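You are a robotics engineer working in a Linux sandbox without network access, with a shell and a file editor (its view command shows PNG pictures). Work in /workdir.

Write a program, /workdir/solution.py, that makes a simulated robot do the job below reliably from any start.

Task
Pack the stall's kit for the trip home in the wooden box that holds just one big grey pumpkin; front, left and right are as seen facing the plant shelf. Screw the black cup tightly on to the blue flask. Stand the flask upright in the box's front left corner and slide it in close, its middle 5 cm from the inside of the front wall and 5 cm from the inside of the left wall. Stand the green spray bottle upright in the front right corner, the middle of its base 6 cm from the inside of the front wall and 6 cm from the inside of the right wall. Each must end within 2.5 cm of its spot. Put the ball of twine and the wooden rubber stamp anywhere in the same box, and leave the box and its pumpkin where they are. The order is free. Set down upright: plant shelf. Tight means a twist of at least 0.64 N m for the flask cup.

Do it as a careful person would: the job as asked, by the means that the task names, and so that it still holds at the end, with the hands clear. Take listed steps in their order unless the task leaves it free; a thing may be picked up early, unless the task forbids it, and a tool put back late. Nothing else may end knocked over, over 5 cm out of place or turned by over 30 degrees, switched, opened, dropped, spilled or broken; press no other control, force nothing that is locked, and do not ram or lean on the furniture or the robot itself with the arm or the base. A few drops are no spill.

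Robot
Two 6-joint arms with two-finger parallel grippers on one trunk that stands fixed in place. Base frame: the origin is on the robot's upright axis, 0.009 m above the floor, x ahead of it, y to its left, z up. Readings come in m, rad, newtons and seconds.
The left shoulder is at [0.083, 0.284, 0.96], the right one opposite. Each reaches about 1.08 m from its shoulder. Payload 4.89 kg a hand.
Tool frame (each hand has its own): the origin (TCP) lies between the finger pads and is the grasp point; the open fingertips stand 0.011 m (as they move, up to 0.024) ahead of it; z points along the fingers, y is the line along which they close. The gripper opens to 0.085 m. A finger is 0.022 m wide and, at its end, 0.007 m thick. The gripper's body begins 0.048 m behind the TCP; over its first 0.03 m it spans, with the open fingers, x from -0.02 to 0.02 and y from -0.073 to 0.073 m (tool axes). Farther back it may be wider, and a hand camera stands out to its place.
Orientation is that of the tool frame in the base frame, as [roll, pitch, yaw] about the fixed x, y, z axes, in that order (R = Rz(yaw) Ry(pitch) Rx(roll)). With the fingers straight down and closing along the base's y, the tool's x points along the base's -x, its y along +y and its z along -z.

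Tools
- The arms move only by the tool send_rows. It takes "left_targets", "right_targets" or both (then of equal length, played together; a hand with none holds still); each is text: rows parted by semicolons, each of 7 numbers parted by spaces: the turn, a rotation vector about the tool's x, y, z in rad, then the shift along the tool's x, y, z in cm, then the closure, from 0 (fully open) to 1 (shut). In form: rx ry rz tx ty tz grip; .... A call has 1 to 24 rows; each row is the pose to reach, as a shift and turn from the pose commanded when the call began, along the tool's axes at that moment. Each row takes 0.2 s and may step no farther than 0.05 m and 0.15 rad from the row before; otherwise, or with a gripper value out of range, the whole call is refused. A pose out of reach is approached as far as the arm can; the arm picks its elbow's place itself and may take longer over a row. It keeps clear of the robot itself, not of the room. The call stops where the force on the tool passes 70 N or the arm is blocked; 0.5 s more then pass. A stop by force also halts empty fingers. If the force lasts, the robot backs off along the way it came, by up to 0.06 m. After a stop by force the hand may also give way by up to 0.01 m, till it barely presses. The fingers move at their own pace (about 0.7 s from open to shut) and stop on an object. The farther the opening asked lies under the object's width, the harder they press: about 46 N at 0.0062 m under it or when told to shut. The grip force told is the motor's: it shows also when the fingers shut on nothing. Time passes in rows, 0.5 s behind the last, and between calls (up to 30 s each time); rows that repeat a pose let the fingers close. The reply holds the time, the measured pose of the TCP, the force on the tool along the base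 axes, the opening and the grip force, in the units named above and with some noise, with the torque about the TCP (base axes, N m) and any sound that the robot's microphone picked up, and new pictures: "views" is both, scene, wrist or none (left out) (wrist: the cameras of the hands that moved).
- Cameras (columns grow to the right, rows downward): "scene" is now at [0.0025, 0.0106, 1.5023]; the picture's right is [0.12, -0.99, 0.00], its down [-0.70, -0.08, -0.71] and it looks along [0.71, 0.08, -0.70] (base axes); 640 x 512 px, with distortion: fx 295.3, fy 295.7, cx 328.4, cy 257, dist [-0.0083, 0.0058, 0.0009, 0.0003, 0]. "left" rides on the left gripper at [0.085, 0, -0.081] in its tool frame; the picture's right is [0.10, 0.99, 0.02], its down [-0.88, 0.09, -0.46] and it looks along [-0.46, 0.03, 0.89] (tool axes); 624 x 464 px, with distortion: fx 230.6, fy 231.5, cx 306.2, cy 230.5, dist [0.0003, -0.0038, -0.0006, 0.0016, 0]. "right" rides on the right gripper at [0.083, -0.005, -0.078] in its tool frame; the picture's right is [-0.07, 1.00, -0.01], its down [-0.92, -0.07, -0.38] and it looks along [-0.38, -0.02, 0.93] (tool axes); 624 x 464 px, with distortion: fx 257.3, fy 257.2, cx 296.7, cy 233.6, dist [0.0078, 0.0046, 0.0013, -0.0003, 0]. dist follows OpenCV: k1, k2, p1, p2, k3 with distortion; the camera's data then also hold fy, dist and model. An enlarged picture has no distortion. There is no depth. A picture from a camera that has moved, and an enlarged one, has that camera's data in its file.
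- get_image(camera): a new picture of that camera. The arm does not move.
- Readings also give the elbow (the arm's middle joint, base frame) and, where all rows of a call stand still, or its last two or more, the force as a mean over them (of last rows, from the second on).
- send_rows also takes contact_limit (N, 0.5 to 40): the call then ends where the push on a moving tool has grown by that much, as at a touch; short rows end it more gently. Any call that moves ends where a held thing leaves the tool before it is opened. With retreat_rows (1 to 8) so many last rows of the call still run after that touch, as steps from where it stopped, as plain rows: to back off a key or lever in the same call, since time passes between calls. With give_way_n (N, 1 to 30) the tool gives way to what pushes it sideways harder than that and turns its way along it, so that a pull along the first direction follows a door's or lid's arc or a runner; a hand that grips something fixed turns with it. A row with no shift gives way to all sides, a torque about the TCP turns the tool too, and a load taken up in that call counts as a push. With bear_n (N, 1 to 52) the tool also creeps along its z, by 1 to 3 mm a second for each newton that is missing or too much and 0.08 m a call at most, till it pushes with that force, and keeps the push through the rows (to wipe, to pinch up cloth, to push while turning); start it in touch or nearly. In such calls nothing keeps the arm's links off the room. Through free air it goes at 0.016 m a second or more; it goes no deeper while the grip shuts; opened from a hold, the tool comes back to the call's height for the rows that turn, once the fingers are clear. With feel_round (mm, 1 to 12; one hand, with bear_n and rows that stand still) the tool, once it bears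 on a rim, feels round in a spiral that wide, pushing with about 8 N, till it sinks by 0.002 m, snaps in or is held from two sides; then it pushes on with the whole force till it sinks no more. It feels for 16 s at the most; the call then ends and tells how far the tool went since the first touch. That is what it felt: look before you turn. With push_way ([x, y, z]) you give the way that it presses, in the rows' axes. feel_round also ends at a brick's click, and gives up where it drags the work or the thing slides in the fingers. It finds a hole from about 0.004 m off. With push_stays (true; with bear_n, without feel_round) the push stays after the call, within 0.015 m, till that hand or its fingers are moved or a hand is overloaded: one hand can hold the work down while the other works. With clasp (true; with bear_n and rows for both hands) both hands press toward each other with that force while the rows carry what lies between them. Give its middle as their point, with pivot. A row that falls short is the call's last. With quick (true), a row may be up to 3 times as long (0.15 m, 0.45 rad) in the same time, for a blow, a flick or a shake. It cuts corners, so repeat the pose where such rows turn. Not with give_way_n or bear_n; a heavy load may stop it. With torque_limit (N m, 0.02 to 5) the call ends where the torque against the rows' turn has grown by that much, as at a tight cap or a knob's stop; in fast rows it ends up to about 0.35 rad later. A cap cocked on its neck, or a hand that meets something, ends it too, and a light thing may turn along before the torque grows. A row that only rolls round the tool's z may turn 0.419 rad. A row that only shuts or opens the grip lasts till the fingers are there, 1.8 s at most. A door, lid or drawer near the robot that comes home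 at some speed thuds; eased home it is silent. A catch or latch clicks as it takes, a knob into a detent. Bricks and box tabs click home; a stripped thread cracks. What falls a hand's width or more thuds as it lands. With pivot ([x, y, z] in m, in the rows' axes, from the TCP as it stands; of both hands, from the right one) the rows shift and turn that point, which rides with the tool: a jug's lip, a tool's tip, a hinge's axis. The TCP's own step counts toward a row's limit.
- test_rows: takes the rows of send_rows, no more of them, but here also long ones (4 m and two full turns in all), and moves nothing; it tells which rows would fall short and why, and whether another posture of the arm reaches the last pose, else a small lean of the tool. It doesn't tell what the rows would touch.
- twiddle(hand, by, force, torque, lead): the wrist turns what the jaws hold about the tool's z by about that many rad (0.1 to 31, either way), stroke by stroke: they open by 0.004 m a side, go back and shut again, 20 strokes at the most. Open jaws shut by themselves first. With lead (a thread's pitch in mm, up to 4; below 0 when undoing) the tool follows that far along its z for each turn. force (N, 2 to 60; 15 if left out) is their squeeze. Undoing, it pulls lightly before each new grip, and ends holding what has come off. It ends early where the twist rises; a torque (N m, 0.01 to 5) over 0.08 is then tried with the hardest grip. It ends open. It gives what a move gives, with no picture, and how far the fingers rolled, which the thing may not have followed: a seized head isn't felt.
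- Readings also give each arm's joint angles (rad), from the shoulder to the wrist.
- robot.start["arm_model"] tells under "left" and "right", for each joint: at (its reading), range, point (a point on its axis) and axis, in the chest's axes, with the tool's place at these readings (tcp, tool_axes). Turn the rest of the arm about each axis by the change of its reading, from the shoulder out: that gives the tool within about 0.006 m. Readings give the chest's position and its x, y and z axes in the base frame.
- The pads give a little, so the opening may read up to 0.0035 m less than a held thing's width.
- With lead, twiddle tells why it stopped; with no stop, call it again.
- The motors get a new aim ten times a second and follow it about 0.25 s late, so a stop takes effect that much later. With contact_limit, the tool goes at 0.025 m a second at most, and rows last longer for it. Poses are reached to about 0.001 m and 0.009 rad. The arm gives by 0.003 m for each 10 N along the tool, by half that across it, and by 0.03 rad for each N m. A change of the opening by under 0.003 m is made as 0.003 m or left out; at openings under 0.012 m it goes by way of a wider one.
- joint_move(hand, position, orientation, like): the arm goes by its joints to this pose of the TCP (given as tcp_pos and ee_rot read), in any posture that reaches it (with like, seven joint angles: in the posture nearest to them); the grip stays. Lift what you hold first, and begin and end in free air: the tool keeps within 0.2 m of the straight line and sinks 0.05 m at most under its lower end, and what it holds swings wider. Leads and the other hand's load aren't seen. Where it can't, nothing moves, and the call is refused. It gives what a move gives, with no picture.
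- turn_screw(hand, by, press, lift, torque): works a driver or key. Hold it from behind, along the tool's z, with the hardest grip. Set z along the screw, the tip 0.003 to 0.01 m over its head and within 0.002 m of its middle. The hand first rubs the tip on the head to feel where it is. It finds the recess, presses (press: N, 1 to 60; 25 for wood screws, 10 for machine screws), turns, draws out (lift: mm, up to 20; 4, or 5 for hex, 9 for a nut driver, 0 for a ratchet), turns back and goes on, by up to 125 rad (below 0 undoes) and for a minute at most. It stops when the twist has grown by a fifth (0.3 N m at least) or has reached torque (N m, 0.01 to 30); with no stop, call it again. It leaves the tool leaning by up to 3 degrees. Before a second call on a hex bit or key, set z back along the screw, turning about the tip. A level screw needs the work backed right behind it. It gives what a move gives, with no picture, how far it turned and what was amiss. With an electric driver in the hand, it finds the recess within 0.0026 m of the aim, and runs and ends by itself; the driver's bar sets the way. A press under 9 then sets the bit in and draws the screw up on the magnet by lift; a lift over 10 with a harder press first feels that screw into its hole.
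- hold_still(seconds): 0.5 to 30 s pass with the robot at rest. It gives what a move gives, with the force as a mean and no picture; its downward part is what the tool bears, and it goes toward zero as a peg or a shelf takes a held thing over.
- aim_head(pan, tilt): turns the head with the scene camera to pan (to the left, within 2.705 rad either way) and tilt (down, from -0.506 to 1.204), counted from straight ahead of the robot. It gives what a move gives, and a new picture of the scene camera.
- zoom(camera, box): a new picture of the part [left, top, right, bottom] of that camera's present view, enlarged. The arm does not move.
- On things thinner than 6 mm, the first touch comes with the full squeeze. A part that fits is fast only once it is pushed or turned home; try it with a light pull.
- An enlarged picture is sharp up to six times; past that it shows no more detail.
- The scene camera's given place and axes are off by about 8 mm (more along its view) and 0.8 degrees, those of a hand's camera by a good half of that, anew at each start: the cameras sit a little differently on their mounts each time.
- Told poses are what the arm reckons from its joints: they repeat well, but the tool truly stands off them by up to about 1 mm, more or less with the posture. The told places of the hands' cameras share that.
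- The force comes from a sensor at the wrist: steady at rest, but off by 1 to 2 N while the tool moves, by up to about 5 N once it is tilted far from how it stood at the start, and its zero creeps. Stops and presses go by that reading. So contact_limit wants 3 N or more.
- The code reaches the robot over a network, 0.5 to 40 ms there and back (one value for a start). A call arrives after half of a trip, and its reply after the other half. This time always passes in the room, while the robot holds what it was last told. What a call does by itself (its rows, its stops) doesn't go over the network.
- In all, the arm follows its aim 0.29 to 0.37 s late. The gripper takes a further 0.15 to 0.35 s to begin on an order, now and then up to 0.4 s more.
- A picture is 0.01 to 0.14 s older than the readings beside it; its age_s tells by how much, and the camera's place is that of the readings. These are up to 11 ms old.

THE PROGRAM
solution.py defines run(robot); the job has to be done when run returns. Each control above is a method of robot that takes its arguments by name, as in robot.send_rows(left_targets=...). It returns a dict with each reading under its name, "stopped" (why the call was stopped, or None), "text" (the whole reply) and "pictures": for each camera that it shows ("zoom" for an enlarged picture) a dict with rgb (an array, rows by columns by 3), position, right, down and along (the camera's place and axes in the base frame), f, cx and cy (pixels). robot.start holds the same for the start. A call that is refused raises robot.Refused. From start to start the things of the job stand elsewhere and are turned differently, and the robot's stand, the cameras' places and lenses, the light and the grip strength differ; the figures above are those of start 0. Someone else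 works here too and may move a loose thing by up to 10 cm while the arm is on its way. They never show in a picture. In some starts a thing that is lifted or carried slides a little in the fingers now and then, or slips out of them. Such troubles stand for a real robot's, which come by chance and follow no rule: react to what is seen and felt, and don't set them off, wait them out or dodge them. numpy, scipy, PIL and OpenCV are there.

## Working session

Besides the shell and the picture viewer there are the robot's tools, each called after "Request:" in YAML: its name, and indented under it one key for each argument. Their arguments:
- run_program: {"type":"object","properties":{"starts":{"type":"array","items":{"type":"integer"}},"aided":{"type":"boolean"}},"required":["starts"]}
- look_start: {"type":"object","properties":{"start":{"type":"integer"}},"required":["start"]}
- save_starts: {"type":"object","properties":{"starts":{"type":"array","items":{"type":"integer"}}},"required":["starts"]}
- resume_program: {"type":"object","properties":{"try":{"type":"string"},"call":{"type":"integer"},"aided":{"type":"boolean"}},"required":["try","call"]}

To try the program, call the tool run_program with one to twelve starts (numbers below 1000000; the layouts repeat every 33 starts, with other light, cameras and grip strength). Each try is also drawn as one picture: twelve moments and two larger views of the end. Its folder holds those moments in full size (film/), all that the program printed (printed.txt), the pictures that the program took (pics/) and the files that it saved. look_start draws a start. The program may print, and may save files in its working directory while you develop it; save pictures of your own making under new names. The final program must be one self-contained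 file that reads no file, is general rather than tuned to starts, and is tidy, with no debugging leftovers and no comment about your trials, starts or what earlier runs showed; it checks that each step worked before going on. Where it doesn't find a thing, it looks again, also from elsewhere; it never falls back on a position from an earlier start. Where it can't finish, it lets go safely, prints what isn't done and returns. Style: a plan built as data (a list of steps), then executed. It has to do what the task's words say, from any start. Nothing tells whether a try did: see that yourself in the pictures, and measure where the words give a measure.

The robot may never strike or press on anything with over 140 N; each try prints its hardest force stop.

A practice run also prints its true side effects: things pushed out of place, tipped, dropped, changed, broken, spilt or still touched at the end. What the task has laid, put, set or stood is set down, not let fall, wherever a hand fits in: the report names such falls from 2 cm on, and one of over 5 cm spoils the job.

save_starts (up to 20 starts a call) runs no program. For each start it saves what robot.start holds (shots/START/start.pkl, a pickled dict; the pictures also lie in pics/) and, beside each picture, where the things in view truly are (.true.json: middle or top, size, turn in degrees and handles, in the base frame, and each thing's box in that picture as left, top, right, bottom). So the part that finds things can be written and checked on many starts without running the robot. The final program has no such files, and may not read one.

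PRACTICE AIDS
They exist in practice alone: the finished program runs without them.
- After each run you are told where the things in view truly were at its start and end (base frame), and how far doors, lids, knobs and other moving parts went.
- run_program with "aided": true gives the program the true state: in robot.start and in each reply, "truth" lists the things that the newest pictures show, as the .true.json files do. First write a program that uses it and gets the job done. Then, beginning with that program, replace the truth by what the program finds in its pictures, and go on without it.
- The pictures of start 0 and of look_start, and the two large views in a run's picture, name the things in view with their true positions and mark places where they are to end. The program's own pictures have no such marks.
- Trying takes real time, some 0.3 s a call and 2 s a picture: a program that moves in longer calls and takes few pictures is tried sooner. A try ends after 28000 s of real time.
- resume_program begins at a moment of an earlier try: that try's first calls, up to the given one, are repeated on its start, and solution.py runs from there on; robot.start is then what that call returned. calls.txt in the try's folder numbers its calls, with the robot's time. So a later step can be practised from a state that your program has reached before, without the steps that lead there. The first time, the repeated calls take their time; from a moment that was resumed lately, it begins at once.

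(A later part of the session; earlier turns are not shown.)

```bash
cd /workdir/dev && wc -l src/*.py && cat build.sh && cat src/10_head.py src/15_things.py src/20_view.py
```

```text
   30 src/10_head.py
  111 src/15_things.py
  131 src/20_view.py
   74 src/30_stereo.py
  173 src/40_room.py
  228 src/50_find.py
  150 src/60_arm.py
  183 src/70_plan.py
  208 src/80_skills.py
  149 src/90_steps.py
 1437 total
#!/bin/bash
# build.sh dev [extra.py] | final
cd /workdir/dev
if [ "$1" = final ]; then cat src/*.py | grep -v '^ *trace(' > ../solution.py
else cat src/*.py wrap.py $2 > ../solution.py; fi
cat src/*.py wrap.py > sol_all.py
python -c "import ast;ast.parse(open('/workdir/solution.py').read())" && wc -l ../solution.py
import itertools
from dataclasses import dataclass, field, replace

import cv2
import numpy as np
from scipy import ndimage
from scipy.optimize import least_squares
from scipy.sparse import coo_matrix
from scipy.sparse.csgraph import connected_components
from scipy.spatial import cKDTree
from scipy.spatial.transform import Rotation

UP = np.array([0.0, 0.0, 1.0])


def unit(v):
    return v / np.maximum(np.linalg.norm(v, axis=-1, keepdims=True), 1e-12)


def about_z(angle):
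    c, s = np.cos(angle), np.sin(angle)
    return np.array([[c, -s, 0.0], [s, c, 0.0], [0.0, 0.0, 1.0]])


class Mishap(Exception):
    """Something did not go as planned; a fresh look and another try may mend it."""


class Stuck(Mishap):
    """A step can't go on as things stand."""


# ---------------------------------------------------------------- the things

@dataclass(frozen=True)
class Part:
    """A convex stack of rings, with its colour if that is plain.

    A ring is its height, half length, half width and lengthwise offset.
    The rings are ellipses at a power of 2 and grow boxier above it.
    """
    colour: str
    rings: tuple
    power: float = 2.0

    def raised(self, height):
        return replace(self, rings=tuple((ring[0] + height, *ring[1:]) for ring in self.rings))

    def points(self, count=40, spacing=1.0):
        """Points round each ring, and round more rings put in between at that spacing."""
        known = np.array(self.rings).T
        heights = np.union1d(known[0], np.arange(known[0, 0], known[0, -1], spacing))[:, None]
        long, wide, offset = (np.interp(heights, known[0], size) for size in known[1:])
        angle = np.linspace(0, 2 * np.pi, count, endpoint=False)
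        x, y = [np.cos(angle), np.sin(angle)] / np.linalg.norm([np.cos(angle), np.sin(angle)], self.power, 0)
        return np.stack(np.broadcast_arrays(long * x + offset, wide * y, heights), -1).reshape(-1, 3)


def turned(colour, *profile):
    """A round part, from pairs of height and radius."""
    return Part(colour, tuple((height, radius, radius, 0) for height, radius in profile))


@dataclass(frozen=True, eq=False)
class Kind:
    """A thing's parts, from its foot up, and how high and how wide it is where the fingers take it."""
    name: str
    parts: tuple
    grip_height: float
    grip_width: float
    flat_sided: bool = False
    soft: bool = False

    @property
    def radius(self):
        return max(ring[1] + abs(ring[3]) for part in self.parts for ring in part.rings)

    @property
    def height(self):
        return self.parts[-1].rings[-1][0]


CUP_SEAT = 0.199
CUP_SHELL = turned("black", (0.001, 0.037), (0.058, 0.033), (0.064, 0.0305), (0.066, 0.026))
FLASK_BODY = (turned(None, (0.0, 0.038), (0.014, 0.038)),
              turned("blue", (0.014, 0.0375), (0.19, 0.0375), (0.197, 0.032)))

CUP = Kind("cup", (CUP_SHELL,), 0.034, 0.072)
FLASK = Kind("flask", (*FLASK_BODY, turned("blue", (0.197, 0.0285), (0.251, 0.0285))), 0.225, 0.057)
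SHUT_FLASK = Kind("flask", (*FLASK_BODY, CUP_SHELL.raised(CUP_SEAT)), 0.234, 0.072)
SPRAY = Kind("spray bottle",
             (Part("green", ((0.002, 0.038, 0.023, 0), (0.01, 0.041, 0.026, 0), (0.075, 0.041, 0.026, 0),
                             (0.095, 0.035, 0.024, 0), (0.138, 0.015, 0.015, 0)), 2.6),
              turned("green", (0.138, 0.014), (0.162, 0.014)),
              turned(None, (0.162, 0.017), (0.19, 0.017)),
              Part(None, ((0.155, 0.006, 0.007, 0.042), (0.219, 0.012, 0.008, 0.045)), 8),
              Part("white", ((0.187, 0.008, 0.0118, -0.033), (0.202, 0.041, 0.0118, 0.004),
                             (0.223, 0.0365, 0.0118, 0.008)), 12)),
             0.21, 0.024, flat_sided=True)
TWINE = Kind("ball of twine",
             (turned("tan", *((0.0342 * (1 - np.cos(a)), 0.036 * np.sin(a))
                              for a in np.linspace(0.05, np.pi - 0.05, 9))),), 0.033, 0.072, soft=True)
STAMP = Kind("rubber stamp",
             (Part("tan", ((0.0, 0.031, 0.016, 0), (0.017, 0.031, 0.016, 0)), 12),
              turned("tan", (0.018, 0.008), (0.062, 0.0155), (0.073, 0.011), (0.078, 0.003))),
             0.057, 0.031)


@dataclass(frozen=True, eq=False)
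class Thing:
    """A thing as last seen: the middle of its foot, its axes (z from foot to top) and its scale."""
    kind: Kind
    foot: np.ndarray
    axes: np.ndarray
    scale: float = 1.0

    @property
    def upright(self):
        return self.axes[2, 2] > 0.95

    @property
    def yaw(self):
        return np.arctan2(self.axes[1, 0], self.axes[0, 0])

    @property
    def middle(self):
        return self.place(UP * self.kind.height / 2)

    @property
    def grip_point(self):
        return self.place(UP * self.kind.grip_height)

    @property
    def grip_width(self):
        return self.scale * self.kind.grip_width

    def place(self, local):
        return self.foot + self.scale * local @ self.axes.T

    def surface(self, spacing):
        return self.place(np.concatenate([part.points(int(0.24 / spacing), spacing) for part in self.kind.parts]))


# ---------------------------------------------------------------- cameras

def gripper_blocks(opening):
    """Corners, in the tool frame, of blocks that cover what a hand camera sees of its gripper."""
    half = opening / 2
    blocks = [((-0.03, 0.03), (-0.03, 0.03), (-0.07, -0.044))]
    for side in (-1, 1):
        blocks.append(((-0.013, 0.013), (side * (half - 0.003), side * (half + 0.012)), (-0.03, 0.019)))
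        blocks.append(((-0.022, 0.022), (side * 0.02, side * 0.078), (-0.07, -0.018)))
    return [np.array(list(itertools.product(*block))) for block in blocks]


class View:
    """A picture, freed of distortion, with the camera's place and axes (right, down, along)."""

    def __init__(self, picture, mount, tcp, tool_axes, opening):
        self.K = np.array([[picture["f"], 0.0, picture["cx"]],
                           [0.0, picture.get("fy", picture["f"]), picture["cy"]],
                           [0.0, 0.0, 1.0]])
        self.rgb = np.ascontiguousarray(picture["rgb"], dtype=np.uint8)
        if picture.get("dist") is not None:
            maps = cv2.initUndistortRectifyMap(self.K, np.array(picture["dist"], float), None,
                                               self.K, self.rgb.shape[1::-1], cv2.CV_32FC1)
            self.rgb = cv2.remap(self.rgb, *maps, cv2.INTER_CUBIC, borderMode=cv2.BORDER_REPLICATE)
        axes = np.column_stack([picture["right"], picture["down"], picture["along"]])
        self.told = np.array(picture["position"], float), Rotation.from_matrix(axes).as_matrix()
        self.facing = tool_axes[:, 2]
        self.blocks = [tcp + corners @ tool_axes.T for corners in gripper_blocks(opening)]
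        self.remount(mount)

    def remount(self, mount):
        """Corrects the told pose by the mount's error: a shift and a turn in the camera's axes."""
        position, axes = self.told
        self.position = position + axes @ mount[:3]
        self.axes = axes @ Rotation.from_rotvec(mount[3:]).as_matrix()
        self.clear = np.full(self.rgb.shape[:2], 255, np.uint8)
        for corners in self.blocks:
            self.hide(corners)

    def hide(self, points):
        """Takes what lies behind the hull of these points as unseen."""
        pixels = np.clip(self.project(points)[0], -5000, 5000)
        cv2.fillConvexPoly(self.clear, cv2.convexHull(pixels.astype(np.int32)), 0)

    def project(self, points):
        local = (points - self.position) @ self.axes
        depth = np.maximum(local[..., 2], 1e-3)
        return local[..., :2] / depth[..., None] * self.K[[0, 1], [0, 1]] + self.K[:2, 2], depth

    def rays(self, pixels):
        flat = (pixels - self.K[:2, 2]) / self.K[[0, 1], [0, 1]]
        return unit(np.concatenate([flat, np.ones_like(flat[..., :1])], -1) @ self.axes.T)

    def sample(self, image, points):
        """The image's values where the points appear, and whether the camera can see them."""
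        pixels, depth = self.project(points)
        height, width = self.clear.shape
        u, v = np.rint(pixels[..., 0]).astype(int), np.rint(pixels[..., 1]).astype(int)
        seen = (depth > 0.01) & (u > 0) & (u < width - 1) & (v > 0) & (v < height - 1)
        u, v = np.clip(u, 0, width - 1), np.clip(v, 0, height - 1)
        return image[v, u], seen & (self.clear[v, u] > 0)

    def warp(self, image, axes, K, size, how=cv2.INTER_LINEAR):
        """The image as a camera at the same place with other axes and another lens would see it."""
        return cv2.warpPerspective(image, K @ axes.T @ self.axes @ np.linalg.inv(self.K), size,
                                   flags=how)


def camera_axes(right, toward):
    right = unit(right)
    along = unit(toward - right * (right @ toward))
    return np.column_stack([right, np.cross(along, right), along])


def landmarks(view):
    """Rays to distinctive spots and their descriptors, taken as if seen from straight above."""
    axes = camera_axes(np.array([0.0, 1.0, 0.0]), -UP)
    K = np.array([[320.0, 0, 400], [0, 320.0, 400], [0, 0, 1]])
    grey = view.warp(cv2.cvtColor(view.rgb, cv2.COLOR_RGB2GRAY), axes, K, (800, 800))
    mask = cv2.erode(view.warp(view.clear, axes, K, (800, 800), cv2.INTER_NEAREST), np.ones((15, 15)))
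    spots, descriptors = cv2.SIFT_create(1500, contrastThreshold=0.015).detectAndCompute(grey, mask)
    pixels = np.array([(*spot.pt, 1.0) for spot in spots]).reshape(-1, 3)
    return unit(pixels @ np.linalg.inv(K).T @ axes.T), descriptors


def solve_mount(views):
    """The error of a hand camera's told mount that makes the rays to common landmarks meet."""
    marks = [landmarks(view) for view in views]
    first = np.cumsum([0] + [len(rays) for rays, _ in marks])
    links = []
    for a, b in itertools.combinations(range(len(views)), 2):
        if min(len(marks[a][0]), len(marks[b][0])) < 10:
            continue
        pairs = cv2.BFMatcher().knnMatch(marks[a][1], marks[b][1], k=2)
        i, j = np.array([(m.queryIdx, m.trainIdx) for m, n in pairs
                         if m.distance < 0.75 * n.distance], int).reshape(-1, 2).T
        normal = np.cross(marks[a][0][i], marks[b][0][j])
        meet = np.abs(unit(normal) @ (views[b].position - views[a].position)) < 0.035
        links += list(zip(first[a] + i[meet], first[b] + j[meet]))
    if len(links) < 60:
        return None
    graph = coo_matrix((np.ones(len(links)), np.array(links).T), shape=(first[-1],) * 2)
    track = connected_components(graph, directed=False)[1]
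    owner = np.repeat(np.arange(len(views)), np.diff(first))
    local = np.concatenate([rays @ view.axes for (rays, _), view in zip(marks, views)])
    positions = np.array([view.told[0] for view in views])
    axes = np.array([view.told[1] for view in views])

    def misses(mount, use):
        index = np.unique(track[use], return_inverse=True)[1]
        origin = (positions + axes @ mount[:3])[owner[use]]
        rays = np.einsum("nij,nj->ni", axes[owner[use]], Rotation.from_rotvec(mount[3:]).apply(local[use]))
        across = np.eye(3) - rays[:, :, None] * rays[:, None, :]
        lhs, rhs = np.zeros((index.max() + 1, 3, 3)), np.zeros((index.max() + 1, 3, 1))
        np.add.at(lhs, index, across)
        np.add.at(rhs, index, across @ origin[..., None])
        points = np.linalg.solve(lhs + 1e-9 * np.eye(3), rhs)[index, :, 0]
        return unit(points - origin) - rays

    mount = np.zeros(6)
    use = np.bincount(track)[track] > 1
    for limit in (0.06, 0.015, 0.006):
        bad = np.linalg.norm(misses(mount, use), axis=1) > limit
        use &= ~np.isin(track, track[use][bad])
        if use.sum() < 100:
            return None
        mount = least_squares(lambda m: misses(m, use).ravel(), mount, loss="soft_l1",
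                              f_scale=limit / 6, x_scale=0.01).x
    return mount
```

```bash
cd /workdir/dev && cat src/80_skills.py src/90_steps.py
```

```text
# ---------------------------------------------------------------- skills

SWEEPS = {"left": ((0.64, 0.15, 1.12, 0.0, 0.0), (0.68, 0.22, 1.12, 1.4, 0.0), (0.62, 0.35, 1.12, 0.0, -0.35),
                   (0.68, 0.48, 1.12, -1.4, 0.0), (0.64, 0.55, 1.12, 0.0, 0.0), (0.6, 0.35, 1.14, 0.0, 0.3)),
          "right": ((0.55, 0.03, 1.12, 1.2, -0.2), (0.77, -0.2, 1.08, 1.4, 0.0), (0.8, -0.2, 1.1, 0.0, 0.3),
                    (0.77, -0.3, 1.08, -1.4, 0.0), (0.72, -0.25, 1.12, 0.0, 0.0))}
WIDE_SPAN, CLOSE_SPAN = 0.045, 0.026
LIFT = 0.05
BOX_DROP = BOX_DEPTH + 0.04


class Packer:
    """The robot's skills: looking, carrying and screwing."""

    def __init__(self, robot):
        readings = dict(robot.start)
        self.arms = self.left, self.right = [Arm(robot, side, readings) for side in ("left", "right")]
        self.room = None
        self.carrying = None
        self.ways_out = {}

    def other(self, arm):
        return self.right if arm is self.left else self.left

    def sweep(self, arm):
        """Looks over the work on this arm's side from high up, and learns the camera's errors from it."""
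        self.other(arm).follow(self.other(arm).rest)
        triangles = []
        for station in map(np.array, SWEEPS[arm.side]):
            arm.follow(station)
            triangles.append(arm.triangle(station, WIDE_SPAN))
        mount = solve_mount([views[0] for views in triangles])
        if mount is not None:
            arm.mount = mount
        for view in itertools.chain(*triangles):
            view.remount(arm.mount)
        look = Look.joined([Look.from_triangle(views) for views in triangles])
        paving = look.colours[np.abs(look.points[:, 2]) < 0.1]
        if len(paving) > 1000:
            arm.white = np.median(paving, axis=0) / np.median(paving, axis=0).mean()
        trace("sweep", arm.side, arm.mount, arm.white)
        return look

    def survey(self):
        box_look, look = self.sweep(self.right), self.sweep(self.left)
        box = find_box(box_look.points)
        if box is None:
            raise Mishap("the box was not seen")
        self.room = Room(look.points)
        self.room.box = box
        self.room.absorb(box_look.points[~self.room.on_table[cells(box_look.points)]])
        finder = Finder(self.room, look, self.left.white)
        for kind in (FLASK, SPRAY, CUP, TWINE, STAMP):
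            thing = finder.find(kind.name)
            if thing is not None:
                self.room.note(thing)
        trace("room", self.room)

    def travel(self, arm, stance):
        planner = Planner(self.room).mind(self.other(arm))
        arm.follow(*planner.route(arm, arm.stance, stance, arm.opening))

    def resting(self, arm):
        return np.linalg.norm(arm.stance - arm.rest) < 0.05

    def send_to_rest(self, arm):
        if not self.resting(arm):
            self.travel(arm, arm.rest)

    def look_at(self, place, name, tried):
        """Looks at the place from high up with whichever hand does so best, and renews the map there."""
        planner = Planner(self.room, without=name)
        options = {arm: planner.viewpoint(arm, place, tried) for arm in self.arms}
        arm = min(options, key=lambda arm: options[arm][1] + (not self.resting(self.other(arm))))
        stance, cost = options[arm]
        trace("look", name, arm.side, stance, cost)
        if cost >= NO_GO:
            return None
        tried.append(stance)
        self.send_to_rest(self.other(arm))
        self.travel(arm, stance)
        look = Look.from_triangle(arm.triangle(stance, WIDE_SPAN))
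        thing = Finder(self.room, look, arm.white).find(name)
        if thing is not None:
            self.room.note(thing)
        self.room.absorb(look.points[distances(look.points, place) < 0.25])
        trace("found", thing)
        return thing

    def locate(self, kind):
        """Finds the thing anew: where it was, from several sides, and else all over table and box."""
        places = self.room.search_places()
        if kind.name in self.room.things:
            last = self.room.things[kind.name].middle
            places.sort(key=lambda place: distances(place, last))
            tried = []
            for _ in range(3):
                if thing := self.look_at(last, kind.name, tried):
                    return thing
        for place in places:
            if thing := self.look_at(place, kind.name, []):
                return thing
        raise Stuck(f"the {kind.name} was not found")

    def reach_for(self, arm, thing, stance, standoff=STANDOFF):
        """Looks at the thing from close by and puts the open fingers round it. Gives both as they now are."""
        name = thing.kind.name
        arm.grip(opening_for(thing))
        self.travel(arm, backed(stance, standoff))
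        look = Look.from_triangle(arm.triangle(backed(stance, standoff), CLOSE_SPAN))
        seen = Finder(self.room, look, arm.white).find(name)
        trace("close", seen)
        if seen is None:
            raise Mishap(f"the {name} is not where it was")
        self.room.note(seen)
        turn = (seen.yaw - thing.yaw + np.pi / 2) % np.pi - np.pi / 2 if thing.kind.flat_sided else 0.0
        if distances(seen.grip_point, thing.grip_point) > 0.015 or abs(turn) > 0.3:
            raise Mishap(f"the {name} has moved")
        stance = stance + [*(seen.place(UP * thing.kind.grip_height) - thing.grip_point), turn, 0.0]
        self.ways_out[arm] = backed(stance, standoff)
        arm.follow(self.ways_out[arm], settle=1)
        if arm.follow(stance, step=0.005, contact_limit=6):
            raise Mishap(f"the {arm.side} hand met something on its way to the {name}")
        return replace(seen, kind=thing.kind), stance

    def check_hold(self, arm, thing):
        trace("hold", arm.side, arm.opening, arm.read("grip_force"), arm.read("force"))
        if arm.read("grip_force") < 2 if thing.kind.soft else abs(arm.opening - thing.grip_width) > 0.012:
            raise Mishap(f"the {thing.kind.name} is not in the {arm.side} hand")

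    def withdraw(self, arm, opening=JAW):
        """Opens the fingers and draws them back from what they were round."""
        if arm in self.ways_out:
            way_out = self.ways_out.pop(arm)
            arm.grip(opening)
            arm.follow(way_out, step=0.015)

    def touch_down(self, arm, stance):
        """Lowers what the hand holds till it rests, which should be about at this stance."""
        touched = (arm.follow(shifted(stance, 0.025 * UP), step=0.008, contact_limit=6)
                   or arm.follow(shifted(stance, -0.02 * UP), step=0.002, contact_limit=4))
        trace("down", touched, arm.stance - stance, arm.read("force"))
        if not touched or arm.stance[2] > stance[2] + 0.022:
            raise Mishap("what was carried did not come to rest where it should")

    def carry(self, transfer, slide_to=None):
        """Carries out a transfer; once down, the thing may be slid on to another spot."""
        arm = transfer.arm
        trace("transfer", transfer)
        self.send_to_rest(self.other(arm))
        thing, pick = self.reach_for(arm, transfer.thing, transfer.pick)
        transfer = replace(transfer, thing=thing, pick=pick)
        start, goal = shifted(pick, LIFT * UP), shifted(transfer.put, transfer.drop * UP)
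        load = (thing.surface(0.025) - pick[:3]) @ hand_axes(pick)
        planner = Planner(self.room, without=thing.kind.name).mind(self.other(arm))
        way = planner.route(arm, start, goal, thing.grip_width, load)
        arm.grip(0.72 * thing.grip_width * thing.kind.soft, views="wrist")
        self.check_hold(arm, thing)
        self.carrying = transfer
        arm.follow(start, step=0.012, views="wrist")
        self.check_hold(arm, thing)
        arm.follow(*way, step=0.03, views="wrist")
        self.check_hold(arm, thing)
        self.touch_down(arm, transfer.put)
        if slide_to is not None:
            offset = (slide_to - transfer.carried(arm.stance).foot) * [1, 1, 0]
            arm.follow(shifted(arm.stance, offset), step=0.003, contact_limit=6)
        self.check_hold(arm, thing)
        self.let_go()

    def let_go(self):
        """Releases what was carried, and notes where it is to be looked for."""
        transfer, self.carrying = self.carrying, None
        arm = transfer.arm
        self.room.note(transfer.carried(arm.stance))
        self.ways_out[arm] = backed(arm.stance, STANDOFF)
        self.withdraw(arm, opening_for(transfer.thing))

    def tighten(self, flask, hold, torque):
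        """The right hand holds the flask while the left screws its cup down to that torque."""
        left, right = self.arms
        flask, _ = self.reach_for(right, flask, hold, standoff=0.12)
        right.grip(0.0)
        self.check_hold(right, flask)
        self.reach_for(left, flask, stance_at(flask.grip_point, left.swing(flask.foot), 0.0))
        trace("mark", "twiddle")
        reply = left.call("twiddle", hand=left.side, by=20, force=15, torque=0.08, lead=3)
        trace("twiddle", reply["text"], right.read("ft_torque"))
        left.grip(0.0)
        self.check_hold(left, flask)
        for _ in range(6):
            tight = left.send([[0, 0, 0.012 * row, 0, 0, 0] for row in range(1, 25)], torque_limit=torque)
            trace("twist", left.readings["text"], right.read("ft_torque"))
            if tight:
                break
        self.ways_out[left] = backed(left.stance, STANDOFF)
        self.withdraw(left)
        self.withdraw(right)
        return tight

    def recover(self):
        """After a mishap: puts back what is still in a hand, and draws both hands clear."""
        if self.carrying is not None:
            self.let_go()
        for arm in self.arms:
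            self.withdraw(arm)


# ---------------------------------------------------------------- the steps

def relay(packer, planner, thing, goals, extra=None):
    """The left hand brings the thing to a spot on the table from which the right one can box it."""
    spots = packer.room.table_spots(thing.kind.radius)
    spots = spots[(planner.crowding(thing, spots) < NO_GO)]
    spots = spots[np.argsort(distances(spots, packer.right.base))[:90]]
    costs = (planner.onward_costs(packer.right, thing, spots, goals, BOX_DROP)
             + planner.crowding(thing, spots) + 2 * distances(spots, thing.foot))
    return planner.transfer(packer.left, thing, spots, LIFT, costs + (extra(spots) if extra else 0.0))


def into_box(packer, thing, goals, extra=0.0, slide_to=None):
    """Makes the next move that brings the thing to one of the goals in the box."""
    planner = Planner(packer.room, without=thing.kind.name)
    direct = min((planner.transfer(arm, thing, goals, BOX_DROP, extra) for arm in packer.arms),
                 key=lambda transfer: transfer.cost)
    staged = relay(packer, planner, thing, goals)
    trace("costs", direct.cost, staged.cost)
    if direct.cost < min(NO_GO, staged.cost + 2):
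        packer.carry(direct, slide_to)
    elif staged.cost < NO_GO:
        packer.carry(staged)
    else:
        make_room(packer, thing)


def make_room(packer, thing):
    """Moves a tall neighbour of the thing out of the hand's way."""
    for other in list(packer.room.things.values()):
        if other.kind.height > 0.2 and 0 < distances(other.foot, thing.foot) < 0.2:
            planner = Planner(packer.room, without=other.kind.name)
            transfer = relay(packer, planner, other, packer.room.box.spot(0.06, -0.1)[None],
                             lambda spots: 20 * ramp(distances(spots, thing.foot), 0.22, 0.1))
            if transfer.cost < NO_GO:
                return packer.carry(transfer)
    raise Stuck(f"no hand can get at the {thing.kind.name}")


@dataclass(frozen=True)
class ScrewOn:
    what: str
    torque: float

    def advance(self, packer):
        room = packer.room
        flask = packer.locate(FLASK)
        if flask.kind is SHUT_FLASK:
            room.things.pop(CUP.name, None)
        planner = Planner(room, without=FLASK.name)

        def bench_costs(spots):
            return planner.side_holds(packer.right, spots)[1] + planner.twisting(packer.left, spots)

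        here = bench_costs(flask.foot[None])[0]
        trace("bench", here)
        if here > 8:
            transfer = relay(packer, planner, flask, room.box.spot(0.07, 0.085)[None], bench_costs)
            if transfer.cost < NO_GO:
                packer.carry(transfer)
            else:
                make_room(packer, flask)
            return False
        if flask.kind is SHUT_FLASK:
            return packer.tighten(flask, planner.side_holds(packer.right, flask.foot[None])[0][0], self.torque)
        cup = packer.locate(CUP)
        transfer = Planner(room, without=CUP.name).transfer(
            packer.left, cup, flask.place(UP * CUP_SEAT)[None] + 0.085 * UP, 0.0, leans=LEANS[:1])
        if transfer.cost < NO_GO:
            packer.carry(replace(transfer, put=shifted(transfer.put, -0.085 * UP), drop=0.085))
            room.things.pop(CUP.name)
            room.note(replace(flask, kind=SHUT_FLASK))
        else:
            make_room(packer, cup)
        return False


@dataclass(frozen=True)
class StandInCorner:
    what: str
    kind: Kind
    side: int
    gap: float
    slide: float = 0.0

    def spot(self, box, gap):
        return box.spot(gap, self.side * (box.width / 2 - gap))

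    def advance(self, packer):
        box, thing = packer.room.box, packer.locate(self.kind)
        if thing.upright and distances(thing.foot, self.spot(box, self.gap)) < 0.014:
            return True
        into_box(packer, thing, self.spot(box, self.gap + self.slide)[None],
                 slide_to=self.spot(box, self.gap) if self.slide else None)
        return False


@dataclass(frozen=True)
class PutInBox:
    what: str
    kind: Kind

    def advance(self, packer):
        box, thing = packer.room.box, packer.locate(self.kind)
        if box.inset(thing.middle) > 0:
            return True
        goals = np.array([box.spot(back, left) for back in np.arange(0.15, 0.26, 0.02)
                          for left in np.arange(-0.09, 0.091, 0.03)])
        into_box(packer, thing, goals, Planner(packer.room, without=self.kind.name).crowding(thing, goals))
        return False


LEFT, RIGHT = 1, -1
PLAN = [
    ScrewOn("screw the cup tightly on to the flask", torque=0.95),
    StandInCorner("stand the flask in the front left corner", SHUT_FLASK, LEFT, gap=0.05, slide=0.02),
    PutInBox("put the ball of twine in the box", TWINE),
    PutInBox("put the rubber stamp in the box", STAMP),
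    StandInCorner("stand the spray bottle in the front right corner", SPRAY, RIGHT, gap=0.06),
]


def carry_out(step, packer):
    """Looks and acts in turn till the step is seen to be done. Gives the reason if it can't be."""
    reason = "it took too many tries"
    for _ in range(8):
        try:
            if step.advance(packer):
                return None
        except Stuck as stuck:
            return str(stuck)
        except Mishap as mishap:
            reason = str(mishap)
            trace("mishap", reason)
            packer.recover()
    return reason


def run(robot):
    packer = Packer(robot)
    packer.survey()
    for step in PLAN:
        trace("step", step.what)
        if reason := carry_out(step, packer):
            print(f"Not done: {step.what} ({reason}).")
    for arm in packer.arms:
        packer.send_to_rest(arm)
```

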